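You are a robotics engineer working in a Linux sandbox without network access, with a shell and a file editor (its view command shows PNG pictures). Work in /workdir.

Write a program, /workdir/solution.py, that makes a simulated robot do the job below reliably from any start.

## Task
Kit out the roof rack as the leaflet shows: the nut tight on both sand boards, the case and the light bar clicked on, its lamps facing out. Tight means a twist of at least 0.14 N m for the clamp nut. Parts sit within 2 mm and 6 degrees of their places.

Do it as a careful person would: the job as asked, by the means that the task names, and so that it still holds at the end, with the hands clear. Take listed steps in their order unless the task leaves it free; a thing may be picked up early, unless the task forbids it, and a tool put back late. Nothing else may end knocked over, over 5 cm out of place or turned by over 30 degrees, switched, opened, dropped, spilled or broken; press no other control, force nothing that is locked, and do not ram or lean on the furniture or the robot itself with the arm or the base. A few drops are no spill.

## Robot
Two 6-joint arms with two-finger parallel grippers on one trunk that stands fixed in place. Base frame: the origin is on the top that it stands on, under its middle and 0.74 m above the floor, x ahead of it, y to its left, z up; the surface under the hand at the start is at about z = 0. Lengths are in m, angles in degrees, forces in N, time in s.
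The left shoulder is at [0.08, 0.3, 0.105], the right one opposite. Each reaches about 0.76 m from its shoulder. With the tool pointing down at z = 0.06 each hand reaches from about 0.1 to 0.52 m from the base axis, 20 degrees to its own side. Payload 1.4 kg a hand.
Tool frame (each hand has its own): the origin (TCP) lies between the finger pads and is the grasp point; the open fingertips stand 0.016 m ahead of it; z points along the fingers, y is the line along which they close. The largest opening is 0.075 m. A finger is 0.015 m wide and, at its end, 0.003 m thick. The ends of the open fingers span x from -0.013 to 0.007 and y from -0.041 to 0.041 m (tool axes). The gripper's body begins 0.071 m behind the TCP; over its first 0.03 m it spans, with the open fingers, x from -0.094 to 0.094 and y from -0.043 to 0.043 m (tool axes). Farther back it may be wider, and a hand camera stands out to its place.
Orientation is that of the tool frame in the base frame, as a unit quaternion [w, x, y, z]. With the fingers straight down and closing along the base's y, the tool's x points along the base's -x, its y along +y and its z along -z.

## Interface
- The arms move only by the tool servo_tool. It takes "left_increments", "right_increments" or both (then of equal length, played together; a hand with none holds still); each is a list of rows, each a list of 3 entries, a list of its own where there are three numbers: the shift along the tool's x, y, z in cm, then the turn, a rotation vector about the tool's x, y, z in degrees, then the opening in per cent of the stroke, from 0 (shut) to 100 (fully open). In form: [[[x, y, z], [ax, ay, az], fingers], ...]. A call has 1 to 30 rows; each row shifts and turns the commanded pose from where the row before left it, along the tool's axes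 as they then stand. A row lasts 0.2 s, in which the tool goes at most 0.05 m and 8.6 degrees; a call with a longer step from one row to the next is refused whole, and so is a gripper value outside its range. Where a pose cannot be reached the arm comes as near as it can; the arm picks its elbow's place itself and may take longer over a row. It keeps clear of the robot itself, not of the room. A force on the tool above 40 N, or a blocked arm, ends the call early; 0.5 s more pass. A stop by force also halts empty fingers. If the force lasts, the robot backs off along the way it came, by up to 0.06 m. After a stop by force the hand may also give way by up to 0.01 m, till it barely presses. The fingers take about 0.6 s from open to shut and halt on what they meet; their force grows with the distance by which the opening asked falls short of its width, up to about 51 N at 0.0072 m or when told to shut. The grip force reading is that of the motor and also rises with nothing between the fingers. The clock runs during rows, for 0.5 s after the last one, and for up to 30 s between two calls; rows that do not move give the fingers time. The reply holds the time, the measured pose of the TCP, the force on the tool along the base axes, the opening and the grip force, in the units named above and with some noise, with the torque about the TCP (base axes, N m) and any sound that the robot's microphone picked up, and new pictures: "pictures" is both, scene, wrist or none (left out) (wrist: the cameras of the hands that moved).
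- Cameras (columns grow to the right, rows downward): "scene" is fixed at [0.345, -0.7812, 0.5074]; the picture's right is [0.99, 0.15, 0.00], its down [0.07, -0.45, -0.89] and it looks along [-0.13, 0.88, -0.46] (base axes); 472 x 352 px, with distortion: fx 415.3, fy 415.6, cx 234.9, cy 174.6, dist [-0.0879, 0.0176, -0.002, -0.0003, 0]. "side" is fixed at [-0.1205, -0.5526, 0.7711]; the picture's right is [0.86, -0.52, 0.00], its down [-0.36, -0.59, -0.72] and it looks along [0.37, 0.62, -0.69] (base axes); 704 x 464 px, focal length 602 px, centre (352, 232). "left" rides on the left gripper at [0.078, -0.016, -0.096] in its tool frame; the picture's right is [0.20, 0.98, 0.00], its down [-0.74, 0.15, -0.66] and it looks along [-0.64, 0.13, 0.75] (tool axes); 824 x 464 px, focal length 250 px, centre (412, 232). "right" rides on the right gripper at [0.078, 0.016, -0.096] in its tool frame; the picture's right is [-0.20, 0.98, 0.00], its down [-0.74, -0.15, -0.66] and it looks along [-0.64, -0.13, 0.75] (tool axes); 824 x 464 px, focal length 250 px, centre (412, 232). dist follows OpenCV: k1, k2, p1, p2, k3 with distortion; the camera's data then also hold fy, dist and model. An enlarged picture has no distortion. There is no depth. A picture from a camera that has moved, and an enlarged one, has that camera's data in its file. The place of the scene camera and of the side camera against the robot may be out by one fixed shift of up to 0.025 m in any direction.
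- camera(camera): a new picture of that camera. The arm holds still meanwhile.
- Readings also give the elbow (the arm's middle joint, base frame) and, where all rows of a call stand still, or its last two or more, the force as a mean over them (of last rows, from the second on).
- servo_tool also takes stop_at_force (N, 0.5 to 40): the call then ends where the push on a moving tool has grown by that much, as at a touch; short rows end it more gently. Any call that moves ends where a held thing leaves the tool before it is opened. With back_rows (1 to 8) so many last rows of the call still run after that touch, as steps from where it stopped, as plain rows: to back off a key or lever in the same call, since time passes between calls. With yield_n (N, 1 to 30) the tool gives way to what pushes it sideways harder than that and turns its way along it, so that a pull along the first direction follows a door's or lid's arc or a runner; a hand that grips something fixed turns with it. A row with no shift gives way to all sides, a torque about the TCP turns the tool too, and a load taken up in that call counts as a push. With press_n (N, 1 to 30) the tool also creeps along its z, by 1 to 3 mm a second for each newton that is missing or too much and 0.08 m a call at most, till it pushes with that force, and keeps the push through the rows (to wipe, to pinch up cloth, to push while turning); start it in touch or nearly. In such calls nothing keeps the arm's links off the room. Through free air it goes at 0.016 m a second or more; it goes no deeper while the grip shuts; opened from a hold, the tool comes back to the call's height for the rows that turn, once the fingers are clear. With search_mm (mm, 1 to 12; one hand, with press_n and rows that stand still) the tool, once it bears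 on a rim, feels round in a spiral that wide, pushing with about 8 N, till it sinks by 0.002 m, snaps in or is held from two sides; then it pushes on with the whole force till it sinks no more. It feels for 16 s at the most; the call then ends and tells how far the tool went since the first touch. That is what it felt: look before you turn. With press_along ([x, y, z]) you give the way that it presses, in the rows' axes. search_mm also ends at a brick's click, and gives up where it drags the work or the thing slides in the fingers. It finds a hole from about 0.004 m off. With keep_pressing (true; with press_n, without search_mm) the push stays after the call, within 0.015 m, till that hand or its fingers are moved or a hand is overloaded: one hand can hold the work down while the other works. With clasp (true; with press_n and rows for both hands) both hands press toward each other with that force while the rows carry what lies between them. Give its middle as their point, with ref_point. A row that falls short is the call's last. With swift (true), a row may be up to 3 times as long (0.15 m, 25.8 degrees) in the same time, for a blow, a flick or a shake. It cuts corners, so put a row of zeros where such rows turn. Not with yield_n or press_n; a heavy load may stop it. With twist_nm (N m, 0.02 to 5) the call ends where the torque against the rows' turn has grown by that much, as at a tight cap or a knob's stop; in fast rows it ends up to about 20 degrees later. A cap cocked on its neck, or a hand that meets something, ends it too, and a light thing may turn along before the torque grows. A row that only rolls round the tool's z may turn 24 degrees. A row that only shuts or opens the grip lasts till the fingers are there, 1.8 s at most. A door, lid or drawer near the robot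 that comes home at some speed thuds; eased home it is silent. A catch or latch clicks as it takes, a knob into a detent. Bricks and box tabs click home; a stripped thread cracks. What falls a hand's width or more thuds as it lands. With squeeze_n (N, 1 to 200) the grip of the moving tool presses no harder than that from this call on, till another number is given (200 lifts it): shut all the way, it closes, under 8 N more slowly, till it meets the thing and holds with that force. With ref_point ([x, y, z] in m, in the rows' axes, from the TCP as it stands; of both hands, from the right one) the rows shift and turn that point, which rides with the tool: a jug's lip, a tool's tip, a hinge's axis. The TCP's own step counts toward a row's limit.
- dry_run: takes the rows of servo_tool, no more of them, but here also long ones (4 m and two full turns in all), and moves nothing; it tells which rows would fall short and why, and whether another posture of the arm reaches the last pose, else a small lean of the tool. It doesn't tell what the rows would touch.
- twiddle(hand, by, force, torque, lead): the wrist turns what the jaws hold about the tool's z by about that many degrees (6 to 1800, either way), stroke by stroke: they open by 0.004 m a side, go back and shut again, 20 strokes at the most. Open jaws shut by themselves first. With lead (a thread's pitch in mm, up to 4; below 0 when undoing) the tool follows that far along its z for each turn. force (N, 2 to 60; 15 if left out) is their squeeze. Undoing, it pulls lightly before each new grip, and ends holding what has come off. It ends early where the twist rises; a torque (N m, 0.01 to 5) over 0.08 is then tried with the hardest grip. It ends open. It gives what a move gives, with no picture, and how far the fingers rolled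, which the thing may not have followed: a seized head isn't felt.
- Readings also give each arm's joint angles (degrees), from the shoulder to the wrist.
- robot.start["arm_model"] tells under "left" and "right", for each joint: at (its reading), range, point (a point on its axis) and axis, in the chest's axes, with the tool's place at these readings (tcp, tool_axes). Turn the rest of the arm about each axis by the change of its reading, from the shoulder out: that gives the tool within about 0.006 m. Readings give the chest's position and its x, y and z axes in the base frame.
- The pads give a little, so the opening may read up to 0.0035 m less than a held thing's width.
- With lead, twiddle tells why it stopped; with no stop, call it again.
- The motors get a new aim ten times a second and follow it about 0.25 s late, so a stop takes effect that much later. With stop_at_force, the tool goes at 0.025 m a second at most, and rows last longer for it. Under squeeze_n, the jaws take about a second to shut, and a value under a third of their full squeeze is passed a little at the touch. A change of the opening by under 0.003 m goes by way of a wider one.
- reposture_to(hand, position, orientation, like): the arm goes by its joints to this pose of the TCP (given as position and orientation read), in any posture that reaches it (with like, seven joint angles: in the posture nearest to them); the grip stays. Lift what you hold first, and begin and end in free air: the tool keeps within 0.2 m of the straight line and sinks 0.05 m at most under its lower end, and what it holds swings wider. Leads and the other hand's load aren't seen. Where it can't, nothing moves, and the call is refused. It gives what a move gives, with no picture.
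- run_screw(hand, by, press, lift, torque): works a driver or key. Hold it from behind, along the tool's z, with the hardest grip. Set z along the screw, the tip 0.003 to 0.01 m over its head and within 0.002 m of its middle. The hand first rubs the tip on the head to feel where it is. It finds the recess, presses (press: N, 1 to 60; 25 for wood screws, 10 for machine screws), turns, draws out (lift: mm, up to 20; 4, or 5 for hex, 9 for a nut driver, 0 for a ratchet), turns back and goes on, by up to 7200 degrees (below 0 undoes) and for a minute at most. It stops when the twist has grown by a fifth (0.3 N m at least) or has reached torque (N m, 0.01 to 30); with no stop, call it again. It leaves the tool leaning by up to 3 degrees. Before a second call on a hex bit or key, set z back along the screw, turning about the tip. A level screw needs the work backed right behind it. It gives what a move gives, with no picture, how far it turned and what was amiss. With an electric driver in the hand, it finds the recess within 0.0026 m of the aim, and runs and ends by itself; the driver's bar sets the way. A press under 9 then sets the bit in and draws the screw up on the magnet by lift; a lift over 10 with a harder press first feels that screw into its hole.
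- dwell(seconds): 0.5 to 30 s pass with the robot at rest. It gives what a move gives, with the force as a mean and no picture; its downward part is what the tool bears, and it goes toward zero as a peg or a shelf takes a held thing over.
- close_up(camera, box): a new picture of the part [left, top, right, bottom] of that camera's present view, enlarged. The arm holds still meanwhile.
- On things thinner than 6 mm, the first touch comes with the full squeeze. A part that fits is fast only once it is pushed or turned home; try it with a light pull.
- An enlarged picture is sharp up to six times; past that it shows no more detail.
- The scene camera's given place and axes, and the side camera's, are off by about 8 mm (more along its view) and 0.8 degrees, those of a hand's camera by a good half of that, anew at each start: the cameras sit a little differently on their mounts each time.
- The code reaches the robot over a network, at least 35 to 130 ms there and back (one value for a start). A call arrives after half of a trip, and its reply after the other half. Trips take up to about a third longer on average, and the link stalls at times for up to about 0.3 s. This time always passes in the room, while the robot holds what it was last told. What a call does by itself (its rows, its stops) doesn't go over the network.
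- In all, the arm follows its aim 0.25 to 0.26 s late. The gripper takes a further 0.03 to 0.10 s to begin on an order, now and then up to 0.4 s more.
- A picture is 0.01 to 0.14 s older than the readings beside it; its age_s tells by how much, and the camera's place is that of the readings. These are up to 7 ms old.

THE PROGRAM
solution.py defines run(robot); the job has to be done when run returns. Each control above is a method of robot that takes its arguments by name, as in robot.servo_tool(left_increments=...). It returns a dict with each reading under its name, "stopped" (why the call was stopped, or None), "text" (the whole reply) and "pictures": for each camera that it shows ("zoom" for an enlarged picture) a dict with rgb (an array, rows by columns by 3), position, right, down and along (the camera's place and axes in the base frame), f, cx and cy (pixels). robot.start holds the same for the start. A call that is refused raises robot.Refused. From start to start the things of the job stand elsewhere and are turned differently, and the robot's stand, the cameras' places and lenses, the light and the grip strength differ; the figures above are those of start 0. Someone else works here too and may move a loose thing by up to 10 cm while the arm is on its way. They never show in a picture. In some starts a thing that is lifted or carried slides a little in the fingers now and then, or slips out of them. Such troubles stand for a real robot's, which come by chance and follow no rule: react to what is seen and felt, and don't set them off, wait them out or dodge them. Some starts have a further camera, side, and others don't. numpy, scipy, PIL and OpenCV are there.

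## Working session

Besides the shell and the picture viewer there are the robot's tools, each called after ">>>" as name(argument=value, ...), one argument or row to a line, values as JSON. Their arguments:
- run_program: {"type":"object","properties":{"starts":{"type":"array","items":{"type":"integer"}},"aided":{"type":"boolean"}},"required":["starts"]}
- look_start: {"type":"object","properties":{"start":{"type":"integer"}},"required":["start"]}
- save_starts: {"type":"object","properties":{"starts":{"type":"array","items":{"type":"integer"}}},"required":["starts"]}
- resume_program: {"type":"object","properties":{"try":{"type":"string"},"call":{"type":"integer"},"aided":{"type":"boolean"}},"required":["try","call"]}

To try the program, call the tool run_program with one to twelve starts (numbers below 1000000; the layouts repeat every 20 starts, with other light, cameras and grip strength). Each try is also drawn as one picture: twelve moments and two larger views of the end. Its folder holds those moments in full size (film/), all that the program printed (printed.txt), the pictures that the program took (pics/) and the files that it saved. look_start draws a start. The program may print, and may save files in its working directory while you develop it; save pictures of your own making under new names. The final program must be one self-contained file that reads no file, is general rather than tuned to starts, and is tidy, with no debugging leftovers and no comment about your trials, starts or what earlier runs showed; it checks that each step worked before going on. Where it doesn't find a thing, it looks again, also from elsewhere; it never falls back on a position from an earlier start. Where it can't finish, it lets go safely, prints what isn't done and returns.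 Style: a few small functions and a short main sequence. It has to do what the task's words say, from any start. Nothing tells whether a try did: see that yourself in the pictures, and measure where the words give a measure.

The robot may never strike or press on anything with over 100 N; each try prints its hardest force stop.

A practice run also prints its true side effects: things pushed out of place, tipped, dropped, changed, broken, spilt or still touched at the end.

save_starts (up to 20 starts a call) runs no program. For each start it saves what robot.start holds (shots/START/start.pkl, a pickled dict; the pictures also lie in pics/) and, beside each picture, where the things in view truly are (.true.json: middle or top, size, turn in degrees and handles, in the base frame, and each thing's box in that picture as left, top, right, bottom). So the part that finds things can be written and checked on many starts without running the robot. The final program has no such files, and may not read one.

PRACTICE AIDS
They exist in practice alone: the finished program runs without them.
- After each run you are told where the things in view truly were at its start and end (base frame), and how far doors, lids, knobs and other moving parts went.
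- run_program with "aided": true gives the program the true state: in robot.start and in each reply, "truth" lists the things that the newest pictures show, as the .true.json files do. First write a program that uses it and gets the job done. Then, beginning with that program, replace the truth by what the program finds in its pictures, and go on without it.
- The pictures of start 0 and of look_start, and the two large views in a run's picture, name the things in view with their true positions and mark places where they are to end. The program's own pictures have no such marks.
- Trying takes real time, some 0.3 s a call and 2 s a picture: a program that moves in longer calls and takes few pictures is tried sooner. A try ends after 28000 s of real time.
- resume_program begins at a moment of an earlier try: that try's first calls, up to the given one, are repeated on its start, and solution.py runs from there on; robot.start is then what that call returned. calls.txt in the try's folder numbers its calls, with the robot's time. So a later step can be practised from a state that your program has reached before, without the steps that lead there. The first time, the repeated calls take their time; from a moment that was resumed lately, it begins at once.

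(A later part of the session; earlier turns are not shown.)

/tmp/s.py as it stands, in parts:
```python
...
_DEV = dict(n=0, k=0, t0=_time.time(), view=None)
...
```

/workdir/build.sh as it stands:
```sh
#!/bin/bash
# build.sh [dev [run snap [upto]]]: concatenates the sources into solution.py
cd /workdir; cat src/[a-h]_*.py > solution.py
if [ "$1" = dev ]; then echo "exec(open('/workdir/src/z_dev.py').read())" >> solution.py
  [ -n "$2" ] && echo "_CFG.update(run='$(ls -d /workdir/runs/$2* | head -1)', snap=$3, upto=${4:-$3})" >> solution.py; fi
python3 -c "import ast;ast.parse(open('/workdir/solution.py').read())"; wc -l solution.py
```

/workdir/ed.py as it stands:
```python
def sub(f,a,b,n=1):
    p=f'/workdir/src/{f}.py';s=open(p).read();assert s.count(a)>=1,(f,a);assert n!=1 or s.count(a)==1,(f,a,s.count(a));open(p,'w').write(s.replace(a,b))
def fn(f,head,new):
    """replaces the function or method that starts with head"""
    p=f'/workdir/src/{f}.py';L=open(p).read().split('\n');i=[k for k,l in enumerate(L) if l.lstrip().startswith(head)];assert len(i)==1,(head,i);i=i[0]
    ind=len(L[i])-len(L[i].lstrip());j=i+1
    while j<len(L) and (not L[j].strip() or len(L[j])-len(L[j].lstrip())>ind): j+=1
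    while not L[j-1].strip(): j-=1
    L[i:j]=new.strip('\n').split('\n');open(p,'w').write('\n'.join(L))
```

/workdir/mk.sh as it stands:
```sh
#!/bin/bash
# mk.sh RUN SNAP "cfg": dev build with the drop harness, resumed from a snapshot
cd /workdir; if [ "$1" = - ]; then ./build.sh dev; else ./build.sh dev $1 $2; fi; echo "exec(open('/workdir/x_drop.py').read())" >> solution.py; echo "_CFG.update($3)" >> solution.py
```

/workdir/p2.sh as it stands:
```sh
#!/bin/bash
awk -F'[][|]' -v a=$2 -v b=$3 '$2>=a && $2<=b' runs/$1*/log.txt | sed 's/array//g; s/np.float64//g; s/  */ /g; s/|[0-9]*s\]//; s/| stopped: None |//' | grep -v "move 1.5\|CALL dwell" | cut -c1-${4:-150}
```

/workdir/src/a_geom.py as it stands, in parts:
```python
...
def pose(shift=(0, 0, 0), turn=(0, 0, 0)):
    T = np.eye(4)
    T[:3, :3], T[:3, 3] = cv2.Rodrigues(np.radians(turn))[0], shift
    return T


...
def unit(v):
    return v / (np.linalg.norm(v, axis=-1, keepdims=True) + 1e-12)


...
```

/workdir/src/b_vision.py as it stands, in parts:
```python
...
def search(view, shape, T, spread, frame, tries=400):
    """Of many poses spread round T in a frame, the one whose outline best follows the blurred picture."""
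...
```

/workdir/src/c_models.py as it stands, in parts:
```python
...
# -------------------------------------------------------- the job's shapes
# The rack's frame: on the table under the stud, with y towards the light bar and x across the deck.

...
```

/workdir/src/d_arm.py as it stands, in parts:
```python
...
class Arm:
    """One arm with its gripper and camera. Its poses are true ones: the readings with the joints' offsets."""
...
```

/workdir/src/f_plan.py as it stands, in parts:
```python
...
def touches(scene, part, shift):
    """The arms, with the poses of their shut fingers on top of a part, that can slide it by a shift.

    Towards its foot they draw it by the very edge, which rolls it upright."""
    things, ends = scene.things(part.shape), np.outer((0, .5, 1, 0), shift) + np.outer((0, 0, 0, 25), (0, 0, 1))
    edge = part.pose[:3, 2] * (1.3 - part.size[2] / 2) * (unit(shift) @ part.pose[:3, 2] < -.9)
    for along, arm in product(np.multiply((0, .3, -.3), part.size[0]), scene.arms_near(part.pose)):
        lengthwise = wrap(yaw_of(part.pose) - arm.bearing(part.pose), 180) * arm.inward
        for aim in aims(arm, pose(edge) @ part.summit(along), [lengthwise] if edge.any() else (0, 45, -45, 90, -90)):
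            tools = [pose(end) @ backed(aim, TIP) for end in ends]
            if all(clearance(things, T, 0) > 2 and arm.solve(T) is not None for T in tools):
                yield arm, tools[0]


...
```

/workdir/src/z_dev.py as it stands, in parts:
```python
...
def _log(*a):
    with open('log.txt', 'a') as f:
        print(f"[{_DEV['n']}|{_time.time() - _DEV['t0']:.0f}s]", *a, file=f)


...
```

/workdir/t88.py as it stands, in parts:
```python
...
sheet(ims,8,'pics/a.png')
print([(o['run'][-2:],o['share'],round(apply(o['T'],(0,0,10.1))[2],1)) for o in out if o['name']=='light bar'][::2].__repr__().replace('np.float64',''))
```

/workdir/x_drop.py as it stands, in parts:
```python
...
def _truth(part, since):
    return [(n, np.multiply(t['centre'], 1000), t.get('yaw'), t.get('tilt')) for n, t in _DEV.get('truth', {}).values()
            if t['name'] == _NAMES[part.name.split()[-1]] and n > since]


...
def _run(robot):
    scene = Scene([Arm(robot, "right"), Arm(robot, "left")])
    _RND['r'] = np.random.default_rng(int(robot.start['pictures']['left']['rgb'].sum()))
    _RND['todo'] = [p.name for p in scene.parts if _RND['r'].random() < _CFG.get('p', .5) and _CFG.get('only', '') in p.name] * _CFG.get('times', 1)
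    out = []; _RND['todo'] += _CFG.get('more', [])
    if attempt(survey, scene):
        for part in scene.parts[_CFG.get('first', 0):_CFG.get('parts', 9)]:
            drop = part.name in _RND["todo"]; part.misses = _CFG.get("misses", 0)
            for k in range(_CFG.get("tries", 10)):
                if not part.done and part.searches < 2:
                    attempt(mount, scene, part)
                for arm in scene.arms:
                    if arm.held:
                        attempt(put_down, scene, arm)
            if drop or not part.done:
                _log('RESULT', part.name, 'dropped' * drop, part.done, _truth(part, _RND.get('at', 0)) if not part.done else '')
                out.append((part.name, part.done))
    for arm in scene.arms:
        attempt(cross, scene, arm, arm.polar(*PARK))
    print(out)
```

```bash
cd /workdir && for s in 62 63 64 65 67 70 72 73 74; do echo "== $s"; grep -h "FOUND\|DRAG\|  ! " runs/039_start$s/log.txt | sed 's/array//g; s/np.float64//g; s/  */ /g; s/|[0-9]*s\]//; s/light bar//' | cut -c1-190 | head -8; done
```

```text
== 62
[103 ! travel drop 
[103 ! seat drop 
[111 FOUND [253.6 112.8 37.6 90.4 -1. -0.9] tilt 90 TRUTH [(111, ([237., 110., 37.]), 76.0, 90)]
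[111 DRAG  [253.6 112.8 37.6 90.4 -1. -0.9] -9.2 ('left', ([253.6, 110.9, 62.3, -0. , -0. , -1.5]), ([ 0.7, 30. , 0. ]))
[135 FOUND [252.2 115.8 38.9 89.4 -0.6 -2. ] tilt 89 TRUTH [(135, ([236., 113., 37.]), 90.0, 90)]
[135 DRAG  [252.2 115.8 38.9 89.4 -0.6 -2. ] -12.2 ('left', ([252.2, 113.9, 64. , -0. , -0. , -2. ]), ([ 0.9, 30. , 0. ]))
[153 FOUND [251.7 115.9 37.3 90.9 -0.9 -1.1] tilt 91 TRUTH [(153, ([235., 114., 37.]), 90.0, 90)]
[153 DRAG  [251.7 115.9 37.3 90.9 -0.9 -1.1] -15.2 ('left', ([251.7, 114. , 62.1, -0. , -0. , -1.6]), ([ 0.7, 30. , 0. ]))
== 63
[108 ! travel drop 
[108 ! seat drop 
[114 FOUND [ 364.8 166.5 27.8 -0.3 16.6 -178.4] tilt 11 TRUTH [(114, ([425., 269., 8.]), 84.0, 90)]
[117 ! pick the  is no longer there
[127 FOUND [419.8 268.3 6.6 -92.8 4.2 -3. ] tilt 93 TRUTH [(127, ([425., 269., 8.]), 84.0, 90)]
[127 DRAG  [419.8 268.3 6.6 -92.8 4.2 -3. ] -9.2 ('left', ([419.9, 270. , 30.7, -0. , -0. , -4.3]), ([ -2.4, -29.9, 0. ]))
[152 FOUND [419.4 263.1 6.5 -92.6 4.1 -2.8] tilt 93 TRUTH [(152, ([425., 263., 8.]), 84.0, 90)]
[152 DRAG  [419.4 263.1 6.5 -92.6 4.1 -2.8] -12.2 ('left', ([419.5, 264.8, 30.7, -0. , -0. , -4.1]), ([ -2.3, -29.9, 0. ]))
== 64
[112 ! travel drop 
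[112 ! seat drop 
[128 FOUND [ 317.6 196.8 4.9 -13.3 -113.3 135.2] tilt 80 TRUTH [(128, ([320., 180., 11.]), 80.0, 180)]
[128 DRAG  [ 317.6 196.8 4.9 -13.3 -113.3 135.2] -inf None
[134 FOUND [ 318. 196.8 5.3 -12.9 -114. 134. ] tilt 81 TRUTH [(134, ([320., 180., 11.]), 80.0, 180)]
[134 DRAG  [ 318. 196.8 5.3 -12.9 -114. 134. ] -inf None
[140 FOUND [314.4 182.6 7.2 -74.9 4.2 -10.4] tilt 75 TRUTH [(140, ([320., 180., 11.]), 80.0, 180)]
[140 DRAG  [314.4 182.6 7.2 -74.9 4.2 -10.4] -inf None
== 65
[116 ! travel drop 
[116 ! seat drop 
[122 FOUND [ 363.7 -124.5 11.6 -85.9 5.9 -3.4] tilt 86 TRUTH [(122, ([ 367., -118., 11.]), 83.0, 180)]
[122 DRAG  [ 363.7 -124.5 11.6 -85.9 5.9 -3.4] -19.7 ('right', ([ 364.7, -113.6, 37.1, 0. , -0. , 31.4]), ([27.4, 12.2, 0. ]))
[139 FOUND [ 390.4 -91.6 9.6 -6.9 -108. 137.9] tilt 76 TRUTH [(139, ([ 391., -105., 11.]), 83.0, 180)]
[139 DRAG  [ 390.4 -91.6 9.6 -6.9 -108. 137.9] -19.7 ('right', ([ 389.1, -102.7, 37.9, 0. , -0. , 30.9]), ([-27.5, -12. , 0. ]))
[163 FOUND [ 375.5 -106.8 9.3 -91.7 7.3 -6.2] tilt 92 TRUTH [(163, ([ 379., -102., 8.]), 80.0, 90)]
[163 DRAG  [ 375.5 -106.8 9.3 -91.7 7.3 -6.2] -22.7 ('right', ([377. , -96.3, 33. , 0. , -0. , 32.7]), ([ 23.5, -18.7, 0. ]))
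== 67
[107 ! travel drop 
[107 ! set_aside drop 
[208 FOUND [ 241.3 -154.6 4.8 1.4 2.9 89.2] tilt 3 TRUTH [(208, ([488., 258., 8.]), -23.0, 90)]
[208 DRAG  [ 241.3 -154.6 4.8 1.4 2.9 89.2] 11.5 ('right', ([ 238.4, -154.4, 41.4, 0. , -0. , 84.2]), ([-30. , 0.4, 0. ]))
[247 FOUND [312.2 11.5 36.2 -91.1 0.3 -1.7] tilt 91 TRUTH [(247, ([488., 258., 8.]), -23.0, 90)]
[247 DRAG  [312.2 11.5 36.2 -91.1 0.3 -1.7] -18.2 ('left', ([312.5, 22.1, 60. , -0. , -0. , -47.7]), ([ 0.7, 30. , 0. ]))
[367 FOUND [ 315.4 -132.9 40.4 -65.2 65.4 -72.6] tilt 84 TRUTH [(367, ([488., 258., 8.]), -23.0, 90)]
[367 DRAG  [ 315.4 -132.9 40.4 -65.2 65.4 -72.6] -27.2 ('right', ([ 326.4, -133. , 65.9, 0. , -0. , 32.1]), ([ 0.3, 30. , 0. ]))
== 70
[106 ! travel drop 
[106 ! seat drop 
[122 FOUND [ 353.5 238.7 4.8 -3.4 -117.7 131.3] tilt 84 TRUTH [(122, ([348., 222., 8.]), 85.0, 90)]
[122 DRAG  [ 353.5 238.7 4.8 -3.4 -117.7 131.3] -18.2 ('left', ([352.7, 227.7, 30.7, -0. , -0. , -13.9]), ([ -2.2, -29.9, 0. ]))
[139 FOUND [ 346.7 209.5 5.8 -3.9 -114.2 134.1] tilt 81 TRUTH [(139, ([341., 194., 8.]), 85.0, 90)]
[139 DRAG  [ 346.7 209.5 5.8 -3.9 -114.2 134.1] -19.7 ('left', ([345.8, 198.4, 32.5, -0. , -0. , -19.6]), ([-27.1, -12.9, 0. ]))
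[158 FOUND [317. 181.5 6.8 -92.3 4. -2.8] tilt 92 TRUTH [(158, ([313., 186., 8.]), 85.0, 90)]
[158 DRAG  [317. 181.5 6.8 -92.3 4. -2.8] -19.7 ('left', ([317.8, 192.1, 30.4, -0. , -0. , -22.7]), ([-24.8, 16.9, 0. ]))
== 72
[109 ! travel drop 
[109 ! seat drop 
[119 FOUND [418.1 263.3 7.5 -92.5 -0.7 1.5] tilt 93 TRUTH [(119, ([423., 275., 8.]), 91.0, 90)]
[119 DRAG  [418.1 263.3 7.5 -92.5 -0.7 1.5] -18.2 ('left', ([417.8, 273.8, 31.2, -0. , -0. , -4.2]), ([-0.7, 30. , 0. ]))
[143 FOUND [416.3 299.1 8.1 -92.4 -0.6 1.5] tilt 92 TRUTH [(143, ([421., 312., 8.]), 91.0, 90)]
[143 DRAG  [416.3 299.1 8.1 -92.4 -0.6 1.5] -9.2 ('left', ([416.2, 300.8, 32.1, 0. , -0. , 1.6]), ([ 0.7, -30. , 0. ]))
[177 FOUND [416.3 300.3 8.3 -92.3 -1.5 2.4] tilt 92 TRUTH [(177, ([421., 313., 8.]), 92.0, 90)]
[177 DRAG  [416.3 300.3 8.3 -92.3 -1.5 2.4] -12.2 ('left', ([416.2, 302.1, 32.4, 0. , -0. , 2.7]), ([ 1.3, -30. , 0. ]))
== 73
[114 ! travel drop 
[114 ! seat drop 
[217 FOUND [406.6 192.8 5.2 74.5 -55.9 -60.1] tilt 88 TRUTH [(217, ([393., 190., 8.]), 15.0, 90)]
[217 DRAG  [406.6 192.8 5.2 74.5 -55.9 -60.1] -9.2 ('left', ([405. , 192.3, 30.7, -0. , -0. , -75.3]), ([29. , 7.7, 0. ]))
[235 FOUND [404.1 193.3 4.3 6.9 -0.5 -81.8] tilt 6 TRUTH [(235, ([397., 192., 11.]), -170.0, 0)]
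== 74
[109 ! travel drop 
[109 ! seat drop 
[119 FOUND [256.6 175.7 7.6 -93. 4.1 -2.9] tilt 93 TRUTH [(119, ([259., 181., 8.]), 95.0, 90)]
[119 DRAG  [256.6 175.7 7.6 -93. 4.1 -2.9] -19.7 ('left', ([257.4, 186.2, 31.3, -0. , -0. , -30. ]), ([-24.7, 17. , 0. ]))
[137 FOUND [ 239.1 207.2 5.7 -4.1 -116. 132.4] tilt 82 TRUTH [(137, ([239., 195., 8.]), 85.0, 90)]
[137 DRAG  [ 239.1 207.2 5.7 -4.1 -116. 132.4] -21.2 ('left', ([238.2, 196.2, 32. , -0. , -0. , -30.2]), ([29.9, -2.5, 0. ]))
[154 FOUND [263.4 185.5 7.6 -91.5 4.3 -3.3] tilt 92 TRUTH [(154, ([266., 192., 8.]), 85.0, 90)]
[154 DRAG  [263.4 185.5 7.6 -91.5 4.3 -3.3] -27.2 ('left', ([264.2, 196.1, 31.3, -0. , -0. , -27. ]), ([-29.9, 2.5, 0. ]))
```

```bash
cd /workdir && ./p2.sh 039_start72 143 260 170 | grep -v "move 3\|^.[0-9]* off" | head -60; ./p2.sh 039_start63 127 152 200;  ./p2.sh 039_start73 217 235 200
```

```text
 first sand board [228.7 366.3 13.5 -0.1 -0. 158.9] 
 second sand board [250.7 420.2 12.4 0.1 0.6 158.7] 
 clamp nut [228.9 276.1 -0.9 0. 0. 0.2] 
[143 measure share 1.00 n 93 seen 1.00 [416.3 299.1 8.1 -92.4 -0.6 1.5] True
[143 = inspect left
[143 FOUND [416.3 299.1 8.1 -92.4 -0.6 1.5] tilt 92 TRUTH [(143, ([421., 312., 8.]), 91.0, 90)]
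[143 PLAN light bar [416.3 299.1 8.1 -92.4 -0.6 1.5] -inf None
[143 DRAG light bar [416.3 299.1 8.1 -92.4 -0.6 1.5] -9.2 ('left', ([416.2, 300.8, 32.1, 0. , -0. , 1.6]), ([ 0.7, -30. , 0. ]))
[147 measure share 0.97 n 59 seen 0.69 [ 417.7 297.5 10.8 -101.6 -1.2 -0.2] True
[152 measure share 1.00 n 51 seen 0.58 [417.5 298.5 9.7 -98.4 -1.5 0.5] True
[157 measure share 1.00 n 50 seen 0.57 [417.7 298.8 8.6 -95.1 -1.3 0.6] True
[164 CALL servo_tool {'press_n': 4} t 283.2 [([0.4234, 0.3043, 0.0309], [0.3, -0.7, 7.5], 0.01, 1.1)]  
[165 CALL servo_tool {'press_n': 4} t 289.8 [([0.4252, 0.2834, 0.0149], [-0.3, 5.3, 6.1], -0.1, 5.2)]  
[167 #### MOUNT light bar
[177 measure share 1.00 n 92 seen 1.00 [416.3 300.3 8.3 -92.3 -1.5 2.4] True
[177 = inspect left
[177 FOUND [416.3 300.3 8.3 -92.3 -1.5 2.4] tilt 92 TRUTH [(177, ([421., 313., 8.]), 92.0, 90)]
[177 PLAN light bar [416.3 300.3 8.3 -92.3 -1.5 2.4] -inf None
[177 DRAG light bar [416.3 300.3 8.3 -92.3 -1.5 2.4] -12.2 ('left', ([416.2, 302.1, 32.4, 0. , -0. , 2.7]), ([ 1.3, -30. , 0. ]))
[181 measure share 1.00 n 62 seen 0.71 [ 415.4 297.5 11.2 -101.9 -2.3 -0. ] True
[187 measure share 1.00 n 49 seen 0.56 [417.7 299.5 10.3 -98. -3.1 0.3] True
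[192 measure share 1.00 n 50 seen 0.58 [417.7 299.7 9.1 -94.6 -2.7 0.8] True
[196 CALL servo_tool {'press_n': 4} t 346.2 [([0.4248, 0.3059, 0.031], [1.8, -0.7, 5.0], -0.01, 1.8)]  
[197 CALL servo_tool {'press_n': 4} t 352.8 [([0.4263, 0.2836, 0.0152], [0.2, 5.2, 5.9], -0.09, 6.1)]  
[199 #### MOUNT light bar
[209 measure share 0.98 n 88 seen 1.00 [ 415.8 316.2 7.6 -3. 124.9 -127.5] True
[209 = inspect left
[209 FOUND [416.7 296.1 8.1 -91.2 -1.7 2.1] tilt 91 TRUTH [(209, ([421., 309., 8.]), 93.0, 90)]
[209 PLAN light bar [416.7 296.1 8.1 -91.2 -1.7 2.1] -inf None
[209 DRAG light bar [416.7 296.1 8.1 -91.2 -1.7 2.1] -15.2 ('left', ([416.6, 297.9, 31.8, 0. , -0. , 2.7]), ([ 1.3, -30. , 0. ]))
[213 measure share 0.96 n 60 seen 0.72 [ 416. 295.4 11.1 -100.4 -2.4 1.4] True
[217 measure share 1.00 n 52 seen 0.59 [415.5 295.8 9.7 -96.4 -2.5 1.4] True
[223 measure share 0.94 n 46 seen 0.56 [415.6 296. 11.2 -98.2 -1.9 2.6] True
[230 CALL servo_tool {'press_n': 4} t 414.3 [([0.422, 0.3057, 0.0307], [3.1, -0.6, 5.1], 0.01, -1.3)]  
[231 CALL servo_tool {'press_n': 4} t 420.9 [([0.4242, 0.2826, 0.015], [-0.6, 5.2, 7.8], -0.03, 3.6)]  
[233 #### MOUNT light bar
[239 measure share 1.00 n 94 seen 1.00 [416.5 293.8 8.5 -93.8 -2.1 2.6] True
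[239 = inspect left
[239 FOUND [416.5 293.8 8.5 -93.8 -2.1 2.6] tilt 94 TRUTH [(239, ([421., 306., 8.]), 93.0, 90)]
[239 PLAN light bar [416.5 293.8 8.5 -93.8 -2.1 2.6] -inf None
[239 DRAG light bar [416.5 293.8 8.5 -93.8 -2.1 2.6] -18.2 ('left', ([416.4, 295.5, 32.7, 0. , -0. , 3.2]), ([ 1.5, -30. , 0. ]))
[242 measure share 0.98 n 60 seen 0.70 [ 416. 290.4 10.8 -101.8 -2.5 0.6] True
[245 measure share 1.00 n 50 seen 0.57 [417.5 292.4 9.6 -97.5 -3.2 0.7] True
[251 measure share 1.00 n 50 seen 0.58 [418. 292.7 8.6 -94.4 -2.8 1.2] True
[254 CALL servo_tool {'press_n': 4} t 457.3 [([0.4243, 0.2985, 0.0311], [3.9, -0.3, 5.9], 0.03, 3.2)]  
[255 CALL servo_tool {'press_n': 4} t 463.8 [([0.4264, 0.2757, 0.015], [-2.4, 6.0, 5.1], -0.07, 7.5)]  
[257 #### MOUNT light bar
[127 measure share 1.00 n 92 seen 1.00 [419.8 268.3 6.6 -92.8 4.2 -3. ] True
[127 = inspect left
[127 FOUND [419.8 268.3 6.6 -92.8 4.2 -3. ] tilt 93 TRUTH [(127, ([425., 269., 8.]), 84.0, 90)]
[127 PLAN light bar [419.8 268.3 6.6 -92.8 4.2 -3. ] -inf None
[127 DRAG light bar [419.8 268.3 6.6 -92.8 4.2 -3. ] -9.2 ('left', ([419.9, 270. , 30.7, -0. , -0. , -4.3]), ([ -2.4, -29.9, 0. ]))
[130 measure share 0.95 n 53 seen 0.66 [419.5 267. 5.6 -87.2 4.5 -2.9] True
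[135 measure share 1.00 n 49 seen 0.57 [421.2 268.9 5.2 -84.7 3.8 -3.2] True
[138 measure share 1.00 n 47 seen 0.61 [421. 268.8 6. -84.3 4.4 -2.4] True
[139 CALL servo_tool {'press_n': 4} t 246.6 [([0.4269, 0.262, 0.0312], [2.8, -0.9, 6.5], 0.05, 0.1)]  
[140 CALL servo_tool {'press_n': 4} t 253.3 [([0.4248, 0.2365, 0.0149], [-1.5, 5.8, 5.4], -0.08, 4.6)]  
[141 move 3 miss [ -3.4 -13.3 -16.4]
[142 move 3 miss [-2. -6.8 -5.4]
[142 #### MOUNT light bar
[152 measure share 1.00 n 92 seen 1.00 [419.4 263.1 6.5 -92.6 4.1 -2.8] True
[152 = inspect left
[152 FOUND [419.4 263.1 6.5 -92.6 4.1 -2.8] tilt 93 TRUTH [(152, ([425., 263., 8.]), 84.0, 90)]
[152 PLAN light bar [419.4 263.1 6.5 -92.6 4.1 -2.8] -inf None
[152 DRAG light bar [419.4 263.1 6.5 -92.6 4.1 -2.8] -12.2 ('left', ([419.5, 264.8, 30.7, -0. , -0. , -4.1]), ([ -2.3, -29.9, 0. ]))
[217 measure share 1.00 n 254 seen 0.98 [406.6 192.8 5.2 74.5 -55.9 -60.1] True
[217 = inspect left
[217 FOUND [406.6 192.8 5.2 74.5 -55.9 -60.1] tilt 88 TRUTH [(217, ([393., 190., 8.]), 15.0, 90)]
[217 PLAN light bar [406.6 192.8 5.2 74.5 -55.9 -60.1] -inf None
[217 DRAG light bar [406.6 192.8 5.2 74.5 -55.9 -60.1] -9.2 ('left', ([405. , 192.3, 30.7, -0. , -0. , -75.3]), ([29. , 7.7, 0. ]))
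[220 measure share 0.97 n 130 seen 0.79 [406.9 191. 5.4 75.7 -57.7 -59.5] True
[225 measure share 0.99 n 111 seen 0.66 [407.2 191.7 5.3 75.7 -57.5 -59.3] True
[226 CALL servo_tool {'press_n': 4} t 389.5 [([0.4061, 0.193, 0.0331], [2.6, -1.1, 6.1], 0.01, -54.0)]  
[227 CALL servo_tool {'press_n': 4} t 396.1 [([0.4178, 0.199, 0.0169], [-9.0, -2.4, 6.7], 0.02, -56.0)]  
[228 move 3 miss [ 21.9 5. -22.3]
[229 move 3 miss [ 4.5 5.9 -3.1]
[229 #### MOUNT light bar
[235 measure share 0.84 n 139 seen 1.00 [404.1 193.3 4.3 6.9 -0.5 -81.8] True
[235 = inspect left
[235 FOUND [404.1 193.3 4.3 6.9 -0.5 -81.8] tilt 6 TRUTH [(235, ([397., 192., 11.]), -170.0, 0)]
[235 PLAN light bar [404.1 193.3 4.3 6.9 -0.5 -81.8] 23.4 ('left', ([ -2.2, 0. , 25.3, 0. , -12. , 0. ]), ([337.2, 24.7, 30. , 0. , 0. , -0.8]))
```

```bash
cd /workdir && grep -l "slipped out" runs/*/printed.txt | while read f; do echo $f $(grep "slipped out" $f | head -3 | tr '\n' ';'); done; grep -c "left the tool" runs/*/log.txt | grep -v ":0"; for r in 021 023 025 026 027 028 029 030 035 036 038; do echo -n "$r: "; ls -d runs/${r}_* | wc -l; done | tr '\n' ' '
```

```text
runs/021_start42/printed.txt the light bar slipped out of the fingers;
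runs/023_start67/printed.txt the second sand board slipped out of the fingers;
runs/026_start73/printed.txt the second sand board slipped out of the fingers;
runs/026_start76/printed.txt the clamp nut slipped out of the fingers;
runs/028_start81/printed.txt the second sand board slipped out of the fingers;
runs/028_start83/printed.txt the first sand board slipped out of the fingers;the second sand board slipped out of the fingers;
runs/028_start87/printed.txt the first sand board slipped out of the fingers;
runs/028_start89/printed.txt the light bar slipped out of the fingers;
runs/029_start86/printed.txt the first sand board slipped out of the fingers;
runs/029_start96/printed.txt the first sand board slipped out of the fingers;
runs/030_start65/printed.txt the second sand board slipped out of the fingers;the second sand board slipped out of the fingers;the second sand board slipped out of the fingers;
runs/035_start67/printed.txt the first sand board slipped out of the fingers;
runs/035_start73/printed.txt the second sand board slipped out of the fingers;
runs/036_start100/printed.txt the second sand board slipped out of the fingers;
runs/036_start104/printed.txt the first sand board slipped out of the fingers;
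runs/021_start42/log.txt:1
runs/021_start48/log.txt:1
runs/023_start67/log.txt:1
runs/026_start70/log.txt:1
runs/026_start73/log.txt:1
runs/026_start76/log.txt:1
runs/026_start77/log.txt:1
runs/028_start81/log.txt:1
runs/028_start83/log.txt:5
runs/028_start84/log.txt:1
runs/028_start87/log.txt:1
runs/028_start89/log.txt:2
runs/029_start86/log.txt:1
runs/029_start96/log.txt:1
runs/035_start63/log.txt:1
runs/035_start67/log.txt:1
runs/035_start73/log.txt:1
021: 3 023: 8 025: 1 026: 11 027: 12 028: 12 029: 12 030: 12 035: 12 036: 12 038: 3 
```

```bash
cd /workdir && grep -H "left the tool" runs/02[1368]*/log.txt runs/029*/log.txt runs/035*/log.txt | sed 's/runs.//; s/.log.txt//; s/  */ /g; s/CALL servo_tool//' | cut -c1-260
```

```text
021_start42:[498|1832s]  {} t 953.6 [([0.3713, 0.1949, 0.0391], [1.0, -0.7, 0.8], -0.03, 83.2)] | stopped: stopped in row 1 (left hand): the held thing left the tool; the commanded pose is now the measured one | stopped in row 1 (left hand): the held thing lef
021_start48:[291|1228s]  {'press_n': 3, 'twist_nm': 0.35} t 573.2 [([0.283, -0.0497, 0.0624], [0.5, 0.4, 0.1], -0.03, -38.1)] | stopped: stopped in row 6 (right hand): the held thing left the tool; the commanded pose is now the measured one | stopped in row 6 
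023_start67:[100|1007s]  {} t 223.1 [([0.2923, -0.0627, 0.0889], [2.9, -3.6, 0.1], 0.01, -33.1)] | stopped: stopped in row 18 (left hand): the held thing left the tool; the commanded pose is now the measured one | stopped in row 18 (left hand): the held thing 
026_start70:[250|1005s]  {'press_n': 3, 'twist_nm': 0.35} t 494.3 [([0.2882, 0.0351, 0.0645], [4.0, -3.0, 0.9], -0.06, 81.6)] | stopped: stopped in row 3 (left hand): the held thing left the tool; the commanded pose is now the measured one | stopped in row 3 (
026_start73:[102|634s]  {} t 194.4 [([0.3094, 0.1038, 0.1671], [1.7, -1.4, 0.8], 0.01, 13.0)] | stopped: stopped in row 12 (left hand): the held thing left the tool; the commanded pose is now the measured one | heard: thud / stopped in row 12 (left hand): the 
026_start76:[291|1411s]  {} t 604.5 [([0.3875, -0.2398, 0.1092], [-4.3, -1.0, -2.9], -0.11, -73.9)] | stopped: stopped in row 4 (right hand): the held thing left the tool; the commanded pose is now the measured one | stopped in row 4 (right hand): the held thi
026_start77:[290|1140s]  {'press_n': 3, 'twist_nm': 0.35} t 569.7 [([0.288, 0.0753, 0.0659], [3.9, -2.4, 2.6], -0.15, 85.2)] | stopped: stopped in row 3 (left hand): the held thing left the tool; the commanded pose is now the measured one | stopped in row 3 (l
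028_start81:[148|766s]  {} t 251.0 [([0.3086, -0.0208, 0.155], [6.4, -8.1, 4.2], -0.05, -16.9)] | stopped: stopped in row 20 (left hand): the held thing left the tool; the commanded pose is now the measured one | heard: thud / stopped in row 20 (left hand): th
028_start83:[102|637s]  {} t 177.7 [([0.2753, 0.231, 0.1492], [3.4, -1.5, 1.5], -0.03, 13.5)] | stopped: stopped in row 8 (left hand): the held thing left the tool; the commanded pose is now the measured one | stopped in row 8 (left hand): the held thing left 
028_start83:[161|795s]  {} t 258.7 [([0.2884, 0.0298, 0.0901], [1.5, -3.0, 1.1], 0.0, -35.9)] | stopped: stopped in row 1 (left hand): the held thing left the tool; the commanded pose is now the measured one | stopped in row 1 (left hand): the held thing left 
028_start83:[161|795s] ! travel the left arm was stopped: stopped in row 1 (left hand): the held thing left the tool; the commanded pose is now the measured one
028_start83:[161|795s] ! inspect the left arm was stopped: stopped in row 1 (left hand): the held thing left the tool; the commanded pose is now the measured one
028_start83:[161|795s] ! find the left arm was stopped: stopped in row 1 (left hand): the held thing left the tool; the commanded pose is now the measured one
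028_start84:[329|1299s]  {'press_n': 3, 'twist_nm': 0.35} t 599.2 [([0.2876, 0.0305, 0.0655], [3.4, -2.5, 3.1], -0.11, 83.3)] | stopped: stopped in row 3 (left hand): the held thing left the tool; the commanded pose is now the measured one | stopped in row 3 (
028_start87:[108|660s]  {} t 208.7 [([0.2909, -0.0561, 0.0885], [-2.5, -3.0, -3.6], -0.07, -42.4)] | stopped: stopped in row 23 (right hand): the held thing left the tool; the commanded pose is now the measured one | stopped in row 23 (right hand): the held th
028_start89:[338|1275s]  {'press_n': 3, 'twist_nm': 0.35} t 590.4 [([0.297, 0.0176, 0.0646], [1.3, -3.1, 1.7], -0.08, 4.1)] | stopped: stopped in row 9 (left hand): the held thing left the tool; the commanded pose is now the measured one | stopped in row 9 (le
028_start89:[363|1323s]  {} t 628.7 [([0.5057, 0.3342, 0.1507], [-0.6, 0.6, -0.1], 0.0, 21.9)] | stopped: stopped in row 8 (left hand): the held thing left the tool; the commanded pose is now the measured one | stopped in row 8 (left hand): the held thing left
029_start86:[106|691s]  {} t 194.9 [([0.3195, 0.1666, 0.1492], [5.3, -3.8, 3.1], -0.01, -9.0)] | stopped: stopped in row 11 (left hand): the held thing left the tool; the commanded pose is now the measured one | heard: thud / stopped in row 11 (left hand): the
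029_start96:[106|717s]  {} t 206.3 [([0.288, -0.1155, 0.0859], [1.4, 2.3, 2.2], -0.03, -43.8)] | stopped: stopped in row 19 (right hand): the held thing left the tool; the commanded pose is now the measured one | stopped in row 19 (right hand): the held thing 
035_start63:[1057|3972s]  {'squeeze_n': 30} t 1936.2 [([0.3598, 0.4333, 0.0352], [0.0, 0.1, -0.4], -0.02, 18.0)] | stopped: stopped in row 4 (left hand): the held thing left the tool; the commanded pose is now the measured one | stopped in row 4 (left hand): t
035_start67:[175|1148s]  {} t 406.2 [([0.4043, 0.201, 0.1607], [5.6, -1.4, 2.9], 0.04, -3.6)] | stopped: stopped in row 1 (left hand): the held thing left the tool; the commanded pose is now the measured one | heard: thud / stopped in row 1 (left hand): the he
035_start73:[241|1139s]  {} t 443.4 [([0.2826, 0.1854, 0.1202], [1.4, 0.3, 1.6], 0.02, 39.8)] | stopped: stopped in row 4 (left hand): the held thing left the tool; the commanded pose is now the measured one | stopped in row 4 (left hand): the held thing left 
```

```bash
cd /workdir && python3 - <<'E'
import glob,re,numpy as np
for f in sorted(glob.glob('runs/02[368]*/log.txt')+glob.glob('runs/035*/log.txt')):
    prev=None;out=[]
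    for l in open(f):
        if m:=re.search(r'MOUNT (.*)',l): name=m[1];prev=None;k=0
        if m:=re.search(r'load share (\S+).*tool in part \[(.*?)\]',l):
            v=np.array(m[2].split(),float);k+=1
            if k==2 and (np.abs(v-prev)[:3].max()>1.5 or abs(v-prev)[3:].max()>4): out.append(f'{name} {(v-prev).round(1).tolist()} {m[1]}')
            prev=v
    if out: print(f[5:16],*out,sep=' | ')
E
```

```text
023_start65 | light bar [-0.4, 0.5, 3.9, 0.3, -1.5, 0.0] 0.97
023_start66 | second sand board [-2.4, 0.0, 0.6, 0.1, -0.9, 0.2] 0.90
023_start69 | cargo case [-0.1, 0.0, -0.1, -69.9, -0.8, -353.1] 1.00
026_start70 | first sand board [-0.2, -0.1, 5.9, -0.4, -0.5, 0.2] 0.96 | green jerry can [-1.1, -0.3, 1.9, -5.1, 0.1, 0.9] 0.96
026_start72 | cargo case [-0.3, 0.0, -0.1, -92.6, -1.4, -347.6] 1.00 | cool box [-0.7, 0.2, -0.6, -67.7, -1.8, -353.3] 0.91 | red jerry can [-0.8, -0.3, -1.3, -0.5, -1.8, -359.8] 1.00
026_start73 | first sand board [0.2, 0.0, 2.4, 0.1, 0.3, -0.1] 0.90 | extinguisher [-0.3, -0.1, 2.0, -0.3, -0.6, -0.1] 0.94
026_start75 | green jerry can [-2.3, 0.2, 0.7, 7.7, 0.4, -359.4] 0.99
026_start77 | cool box [-1.3, 0.4, 3.3, -64.7, -1.5, -353.9] 0.87 | red jerry can [2.7, 0.2, -0.9, 0.0, 1.1, -0.3] 1.00 | extinguisher [0.9, 1.1, 1.6, 0.5, 0.2, 0.2] 0.97
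026_start78 | second sand board [-0.2, 0.0, 4.4, 0.7, 1.3, -359.6] 0.98
026_start79 | first sand board [-0.3, 0.2, -0.5, -39.6, 0.7, -357.7] 0.86 | second sand board [1.2, 0.2, 3.6, 0.3, 0.3, -0.6] 0.90
026_start80 | second sand board [0.0, 0.1, 0.3, -1.6, 2.0, -359.8] 0.95 | cool box [2.9, -0.2, -3.8, -0.5, 1.6, -0.3] 0.86
028_start81 | first sand board [0.1, 0.0, 1.9, 0.1, 0.4, -0.1] 1.00
028_start84 | cool box [0.0, 0.1, -0.7, -6.3, -6.3, -1.4] 0.95
028_start85 | light bar [0.1, 0.0, 3.0, 0.0, 1.0, 0.1] 0.92
028_start86 | second sand board [-0.2, 0.0, 3.4, 0.0, 0.0, 0.0] 1.00 | light bar [-0.9, -0.1, 4.3, 4.3, 0.0, -0.8] 0.88 | cargo case [-4.0, 0.0, -1.0, 0.0, 2.9, 0.0] 0.92 | green jerry can [0.0, 1.8, 2.5, -5.4, -5.4, 0.5] 0.80
028_start96 | first sand board [0.0, 0.0, -0.2, -1.0, -0.9, -360.0] 0.99 | second sand board [0.0, 0.0, 3.2, 0.7, 0.0, -0.2] 1.00 | cool box [0.0, 0.9, 2.5, -1.8, 1.8, -0.2] 0.92
028_start98 | first sand board [-0.1, 0.0, -0.1, 0.1, -0.2, 360.0] 1.00 | light bar [0.8, 0.0, 1.7, 0.0, 1.2, 0.0] 0.94 | cool box [0.0, 0.0, 0.1, 2.0, -0.8, -360.0] 0.95 | red jerry can [-1.3, 0.0, 7.1, -6.2, 0.0, -0.7] 0.97
035_start65 | second sand board [0.8, -0.1, 3.9, 0.0, 2.2, 0.0] 0.96
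035_start70 | first sand board [-0.1, 0.0, 1.6, -0.9, 0.0, 0.0] 1.00
035_start78 | first sand board [-0.3, 0.1, 10.5, 1.3, -0.1, -0.1] 0.96
```

```bash
cd /workdir && python3 - <<'E'
from ed import *
sub('f_plan','''    edge = part.pose[:3, 2] * (1.3 - part.size[2] / 2) * (unit(shift) @ part.pose[:3, 2] < -.9)
''','''    inset = (3, 4.5, 1.5)[len(part.drags) % 3]
    edge = part.pose[:3, 2] * (inset - part.size[2] / 2) * (unit(shift) @ part.pose[:3, 2] < -.9)
''')
E
cat >> x_drop.py <<'E'
class _Threaded(Exception): pass


_sits, _tighten, _squeeze = sits, tighten, Arm.squeeze
sits = lambda scene, arm, part, place: bool(part.thread) or _sits(scene, arm, part, place)


def tighten(scene, arm, nut):
    def squeeze(a, force):
        if nut.threaded: raise _Threaded()
        _squeeze(a, force)
    Arm.squeeze = squeeze
    try: _tighten(scene, arm, nut)
    except _Threaded: _log('THREADED', _truth(nut, _DEV['n'] - 9))
    finally: Arm.squeeze = _squeeze
E
./mk.sh - 0 "p=1,parts=4,only='nut',tries=10,more=['light bar']"; sed -i 's/for k in range(_CFG.get("tries", 10)):/for k in range(6 if "bar" in part.name else _CFG.get("tries", 10)):/' x_drop.py
```

```text
1633 solution.py
```

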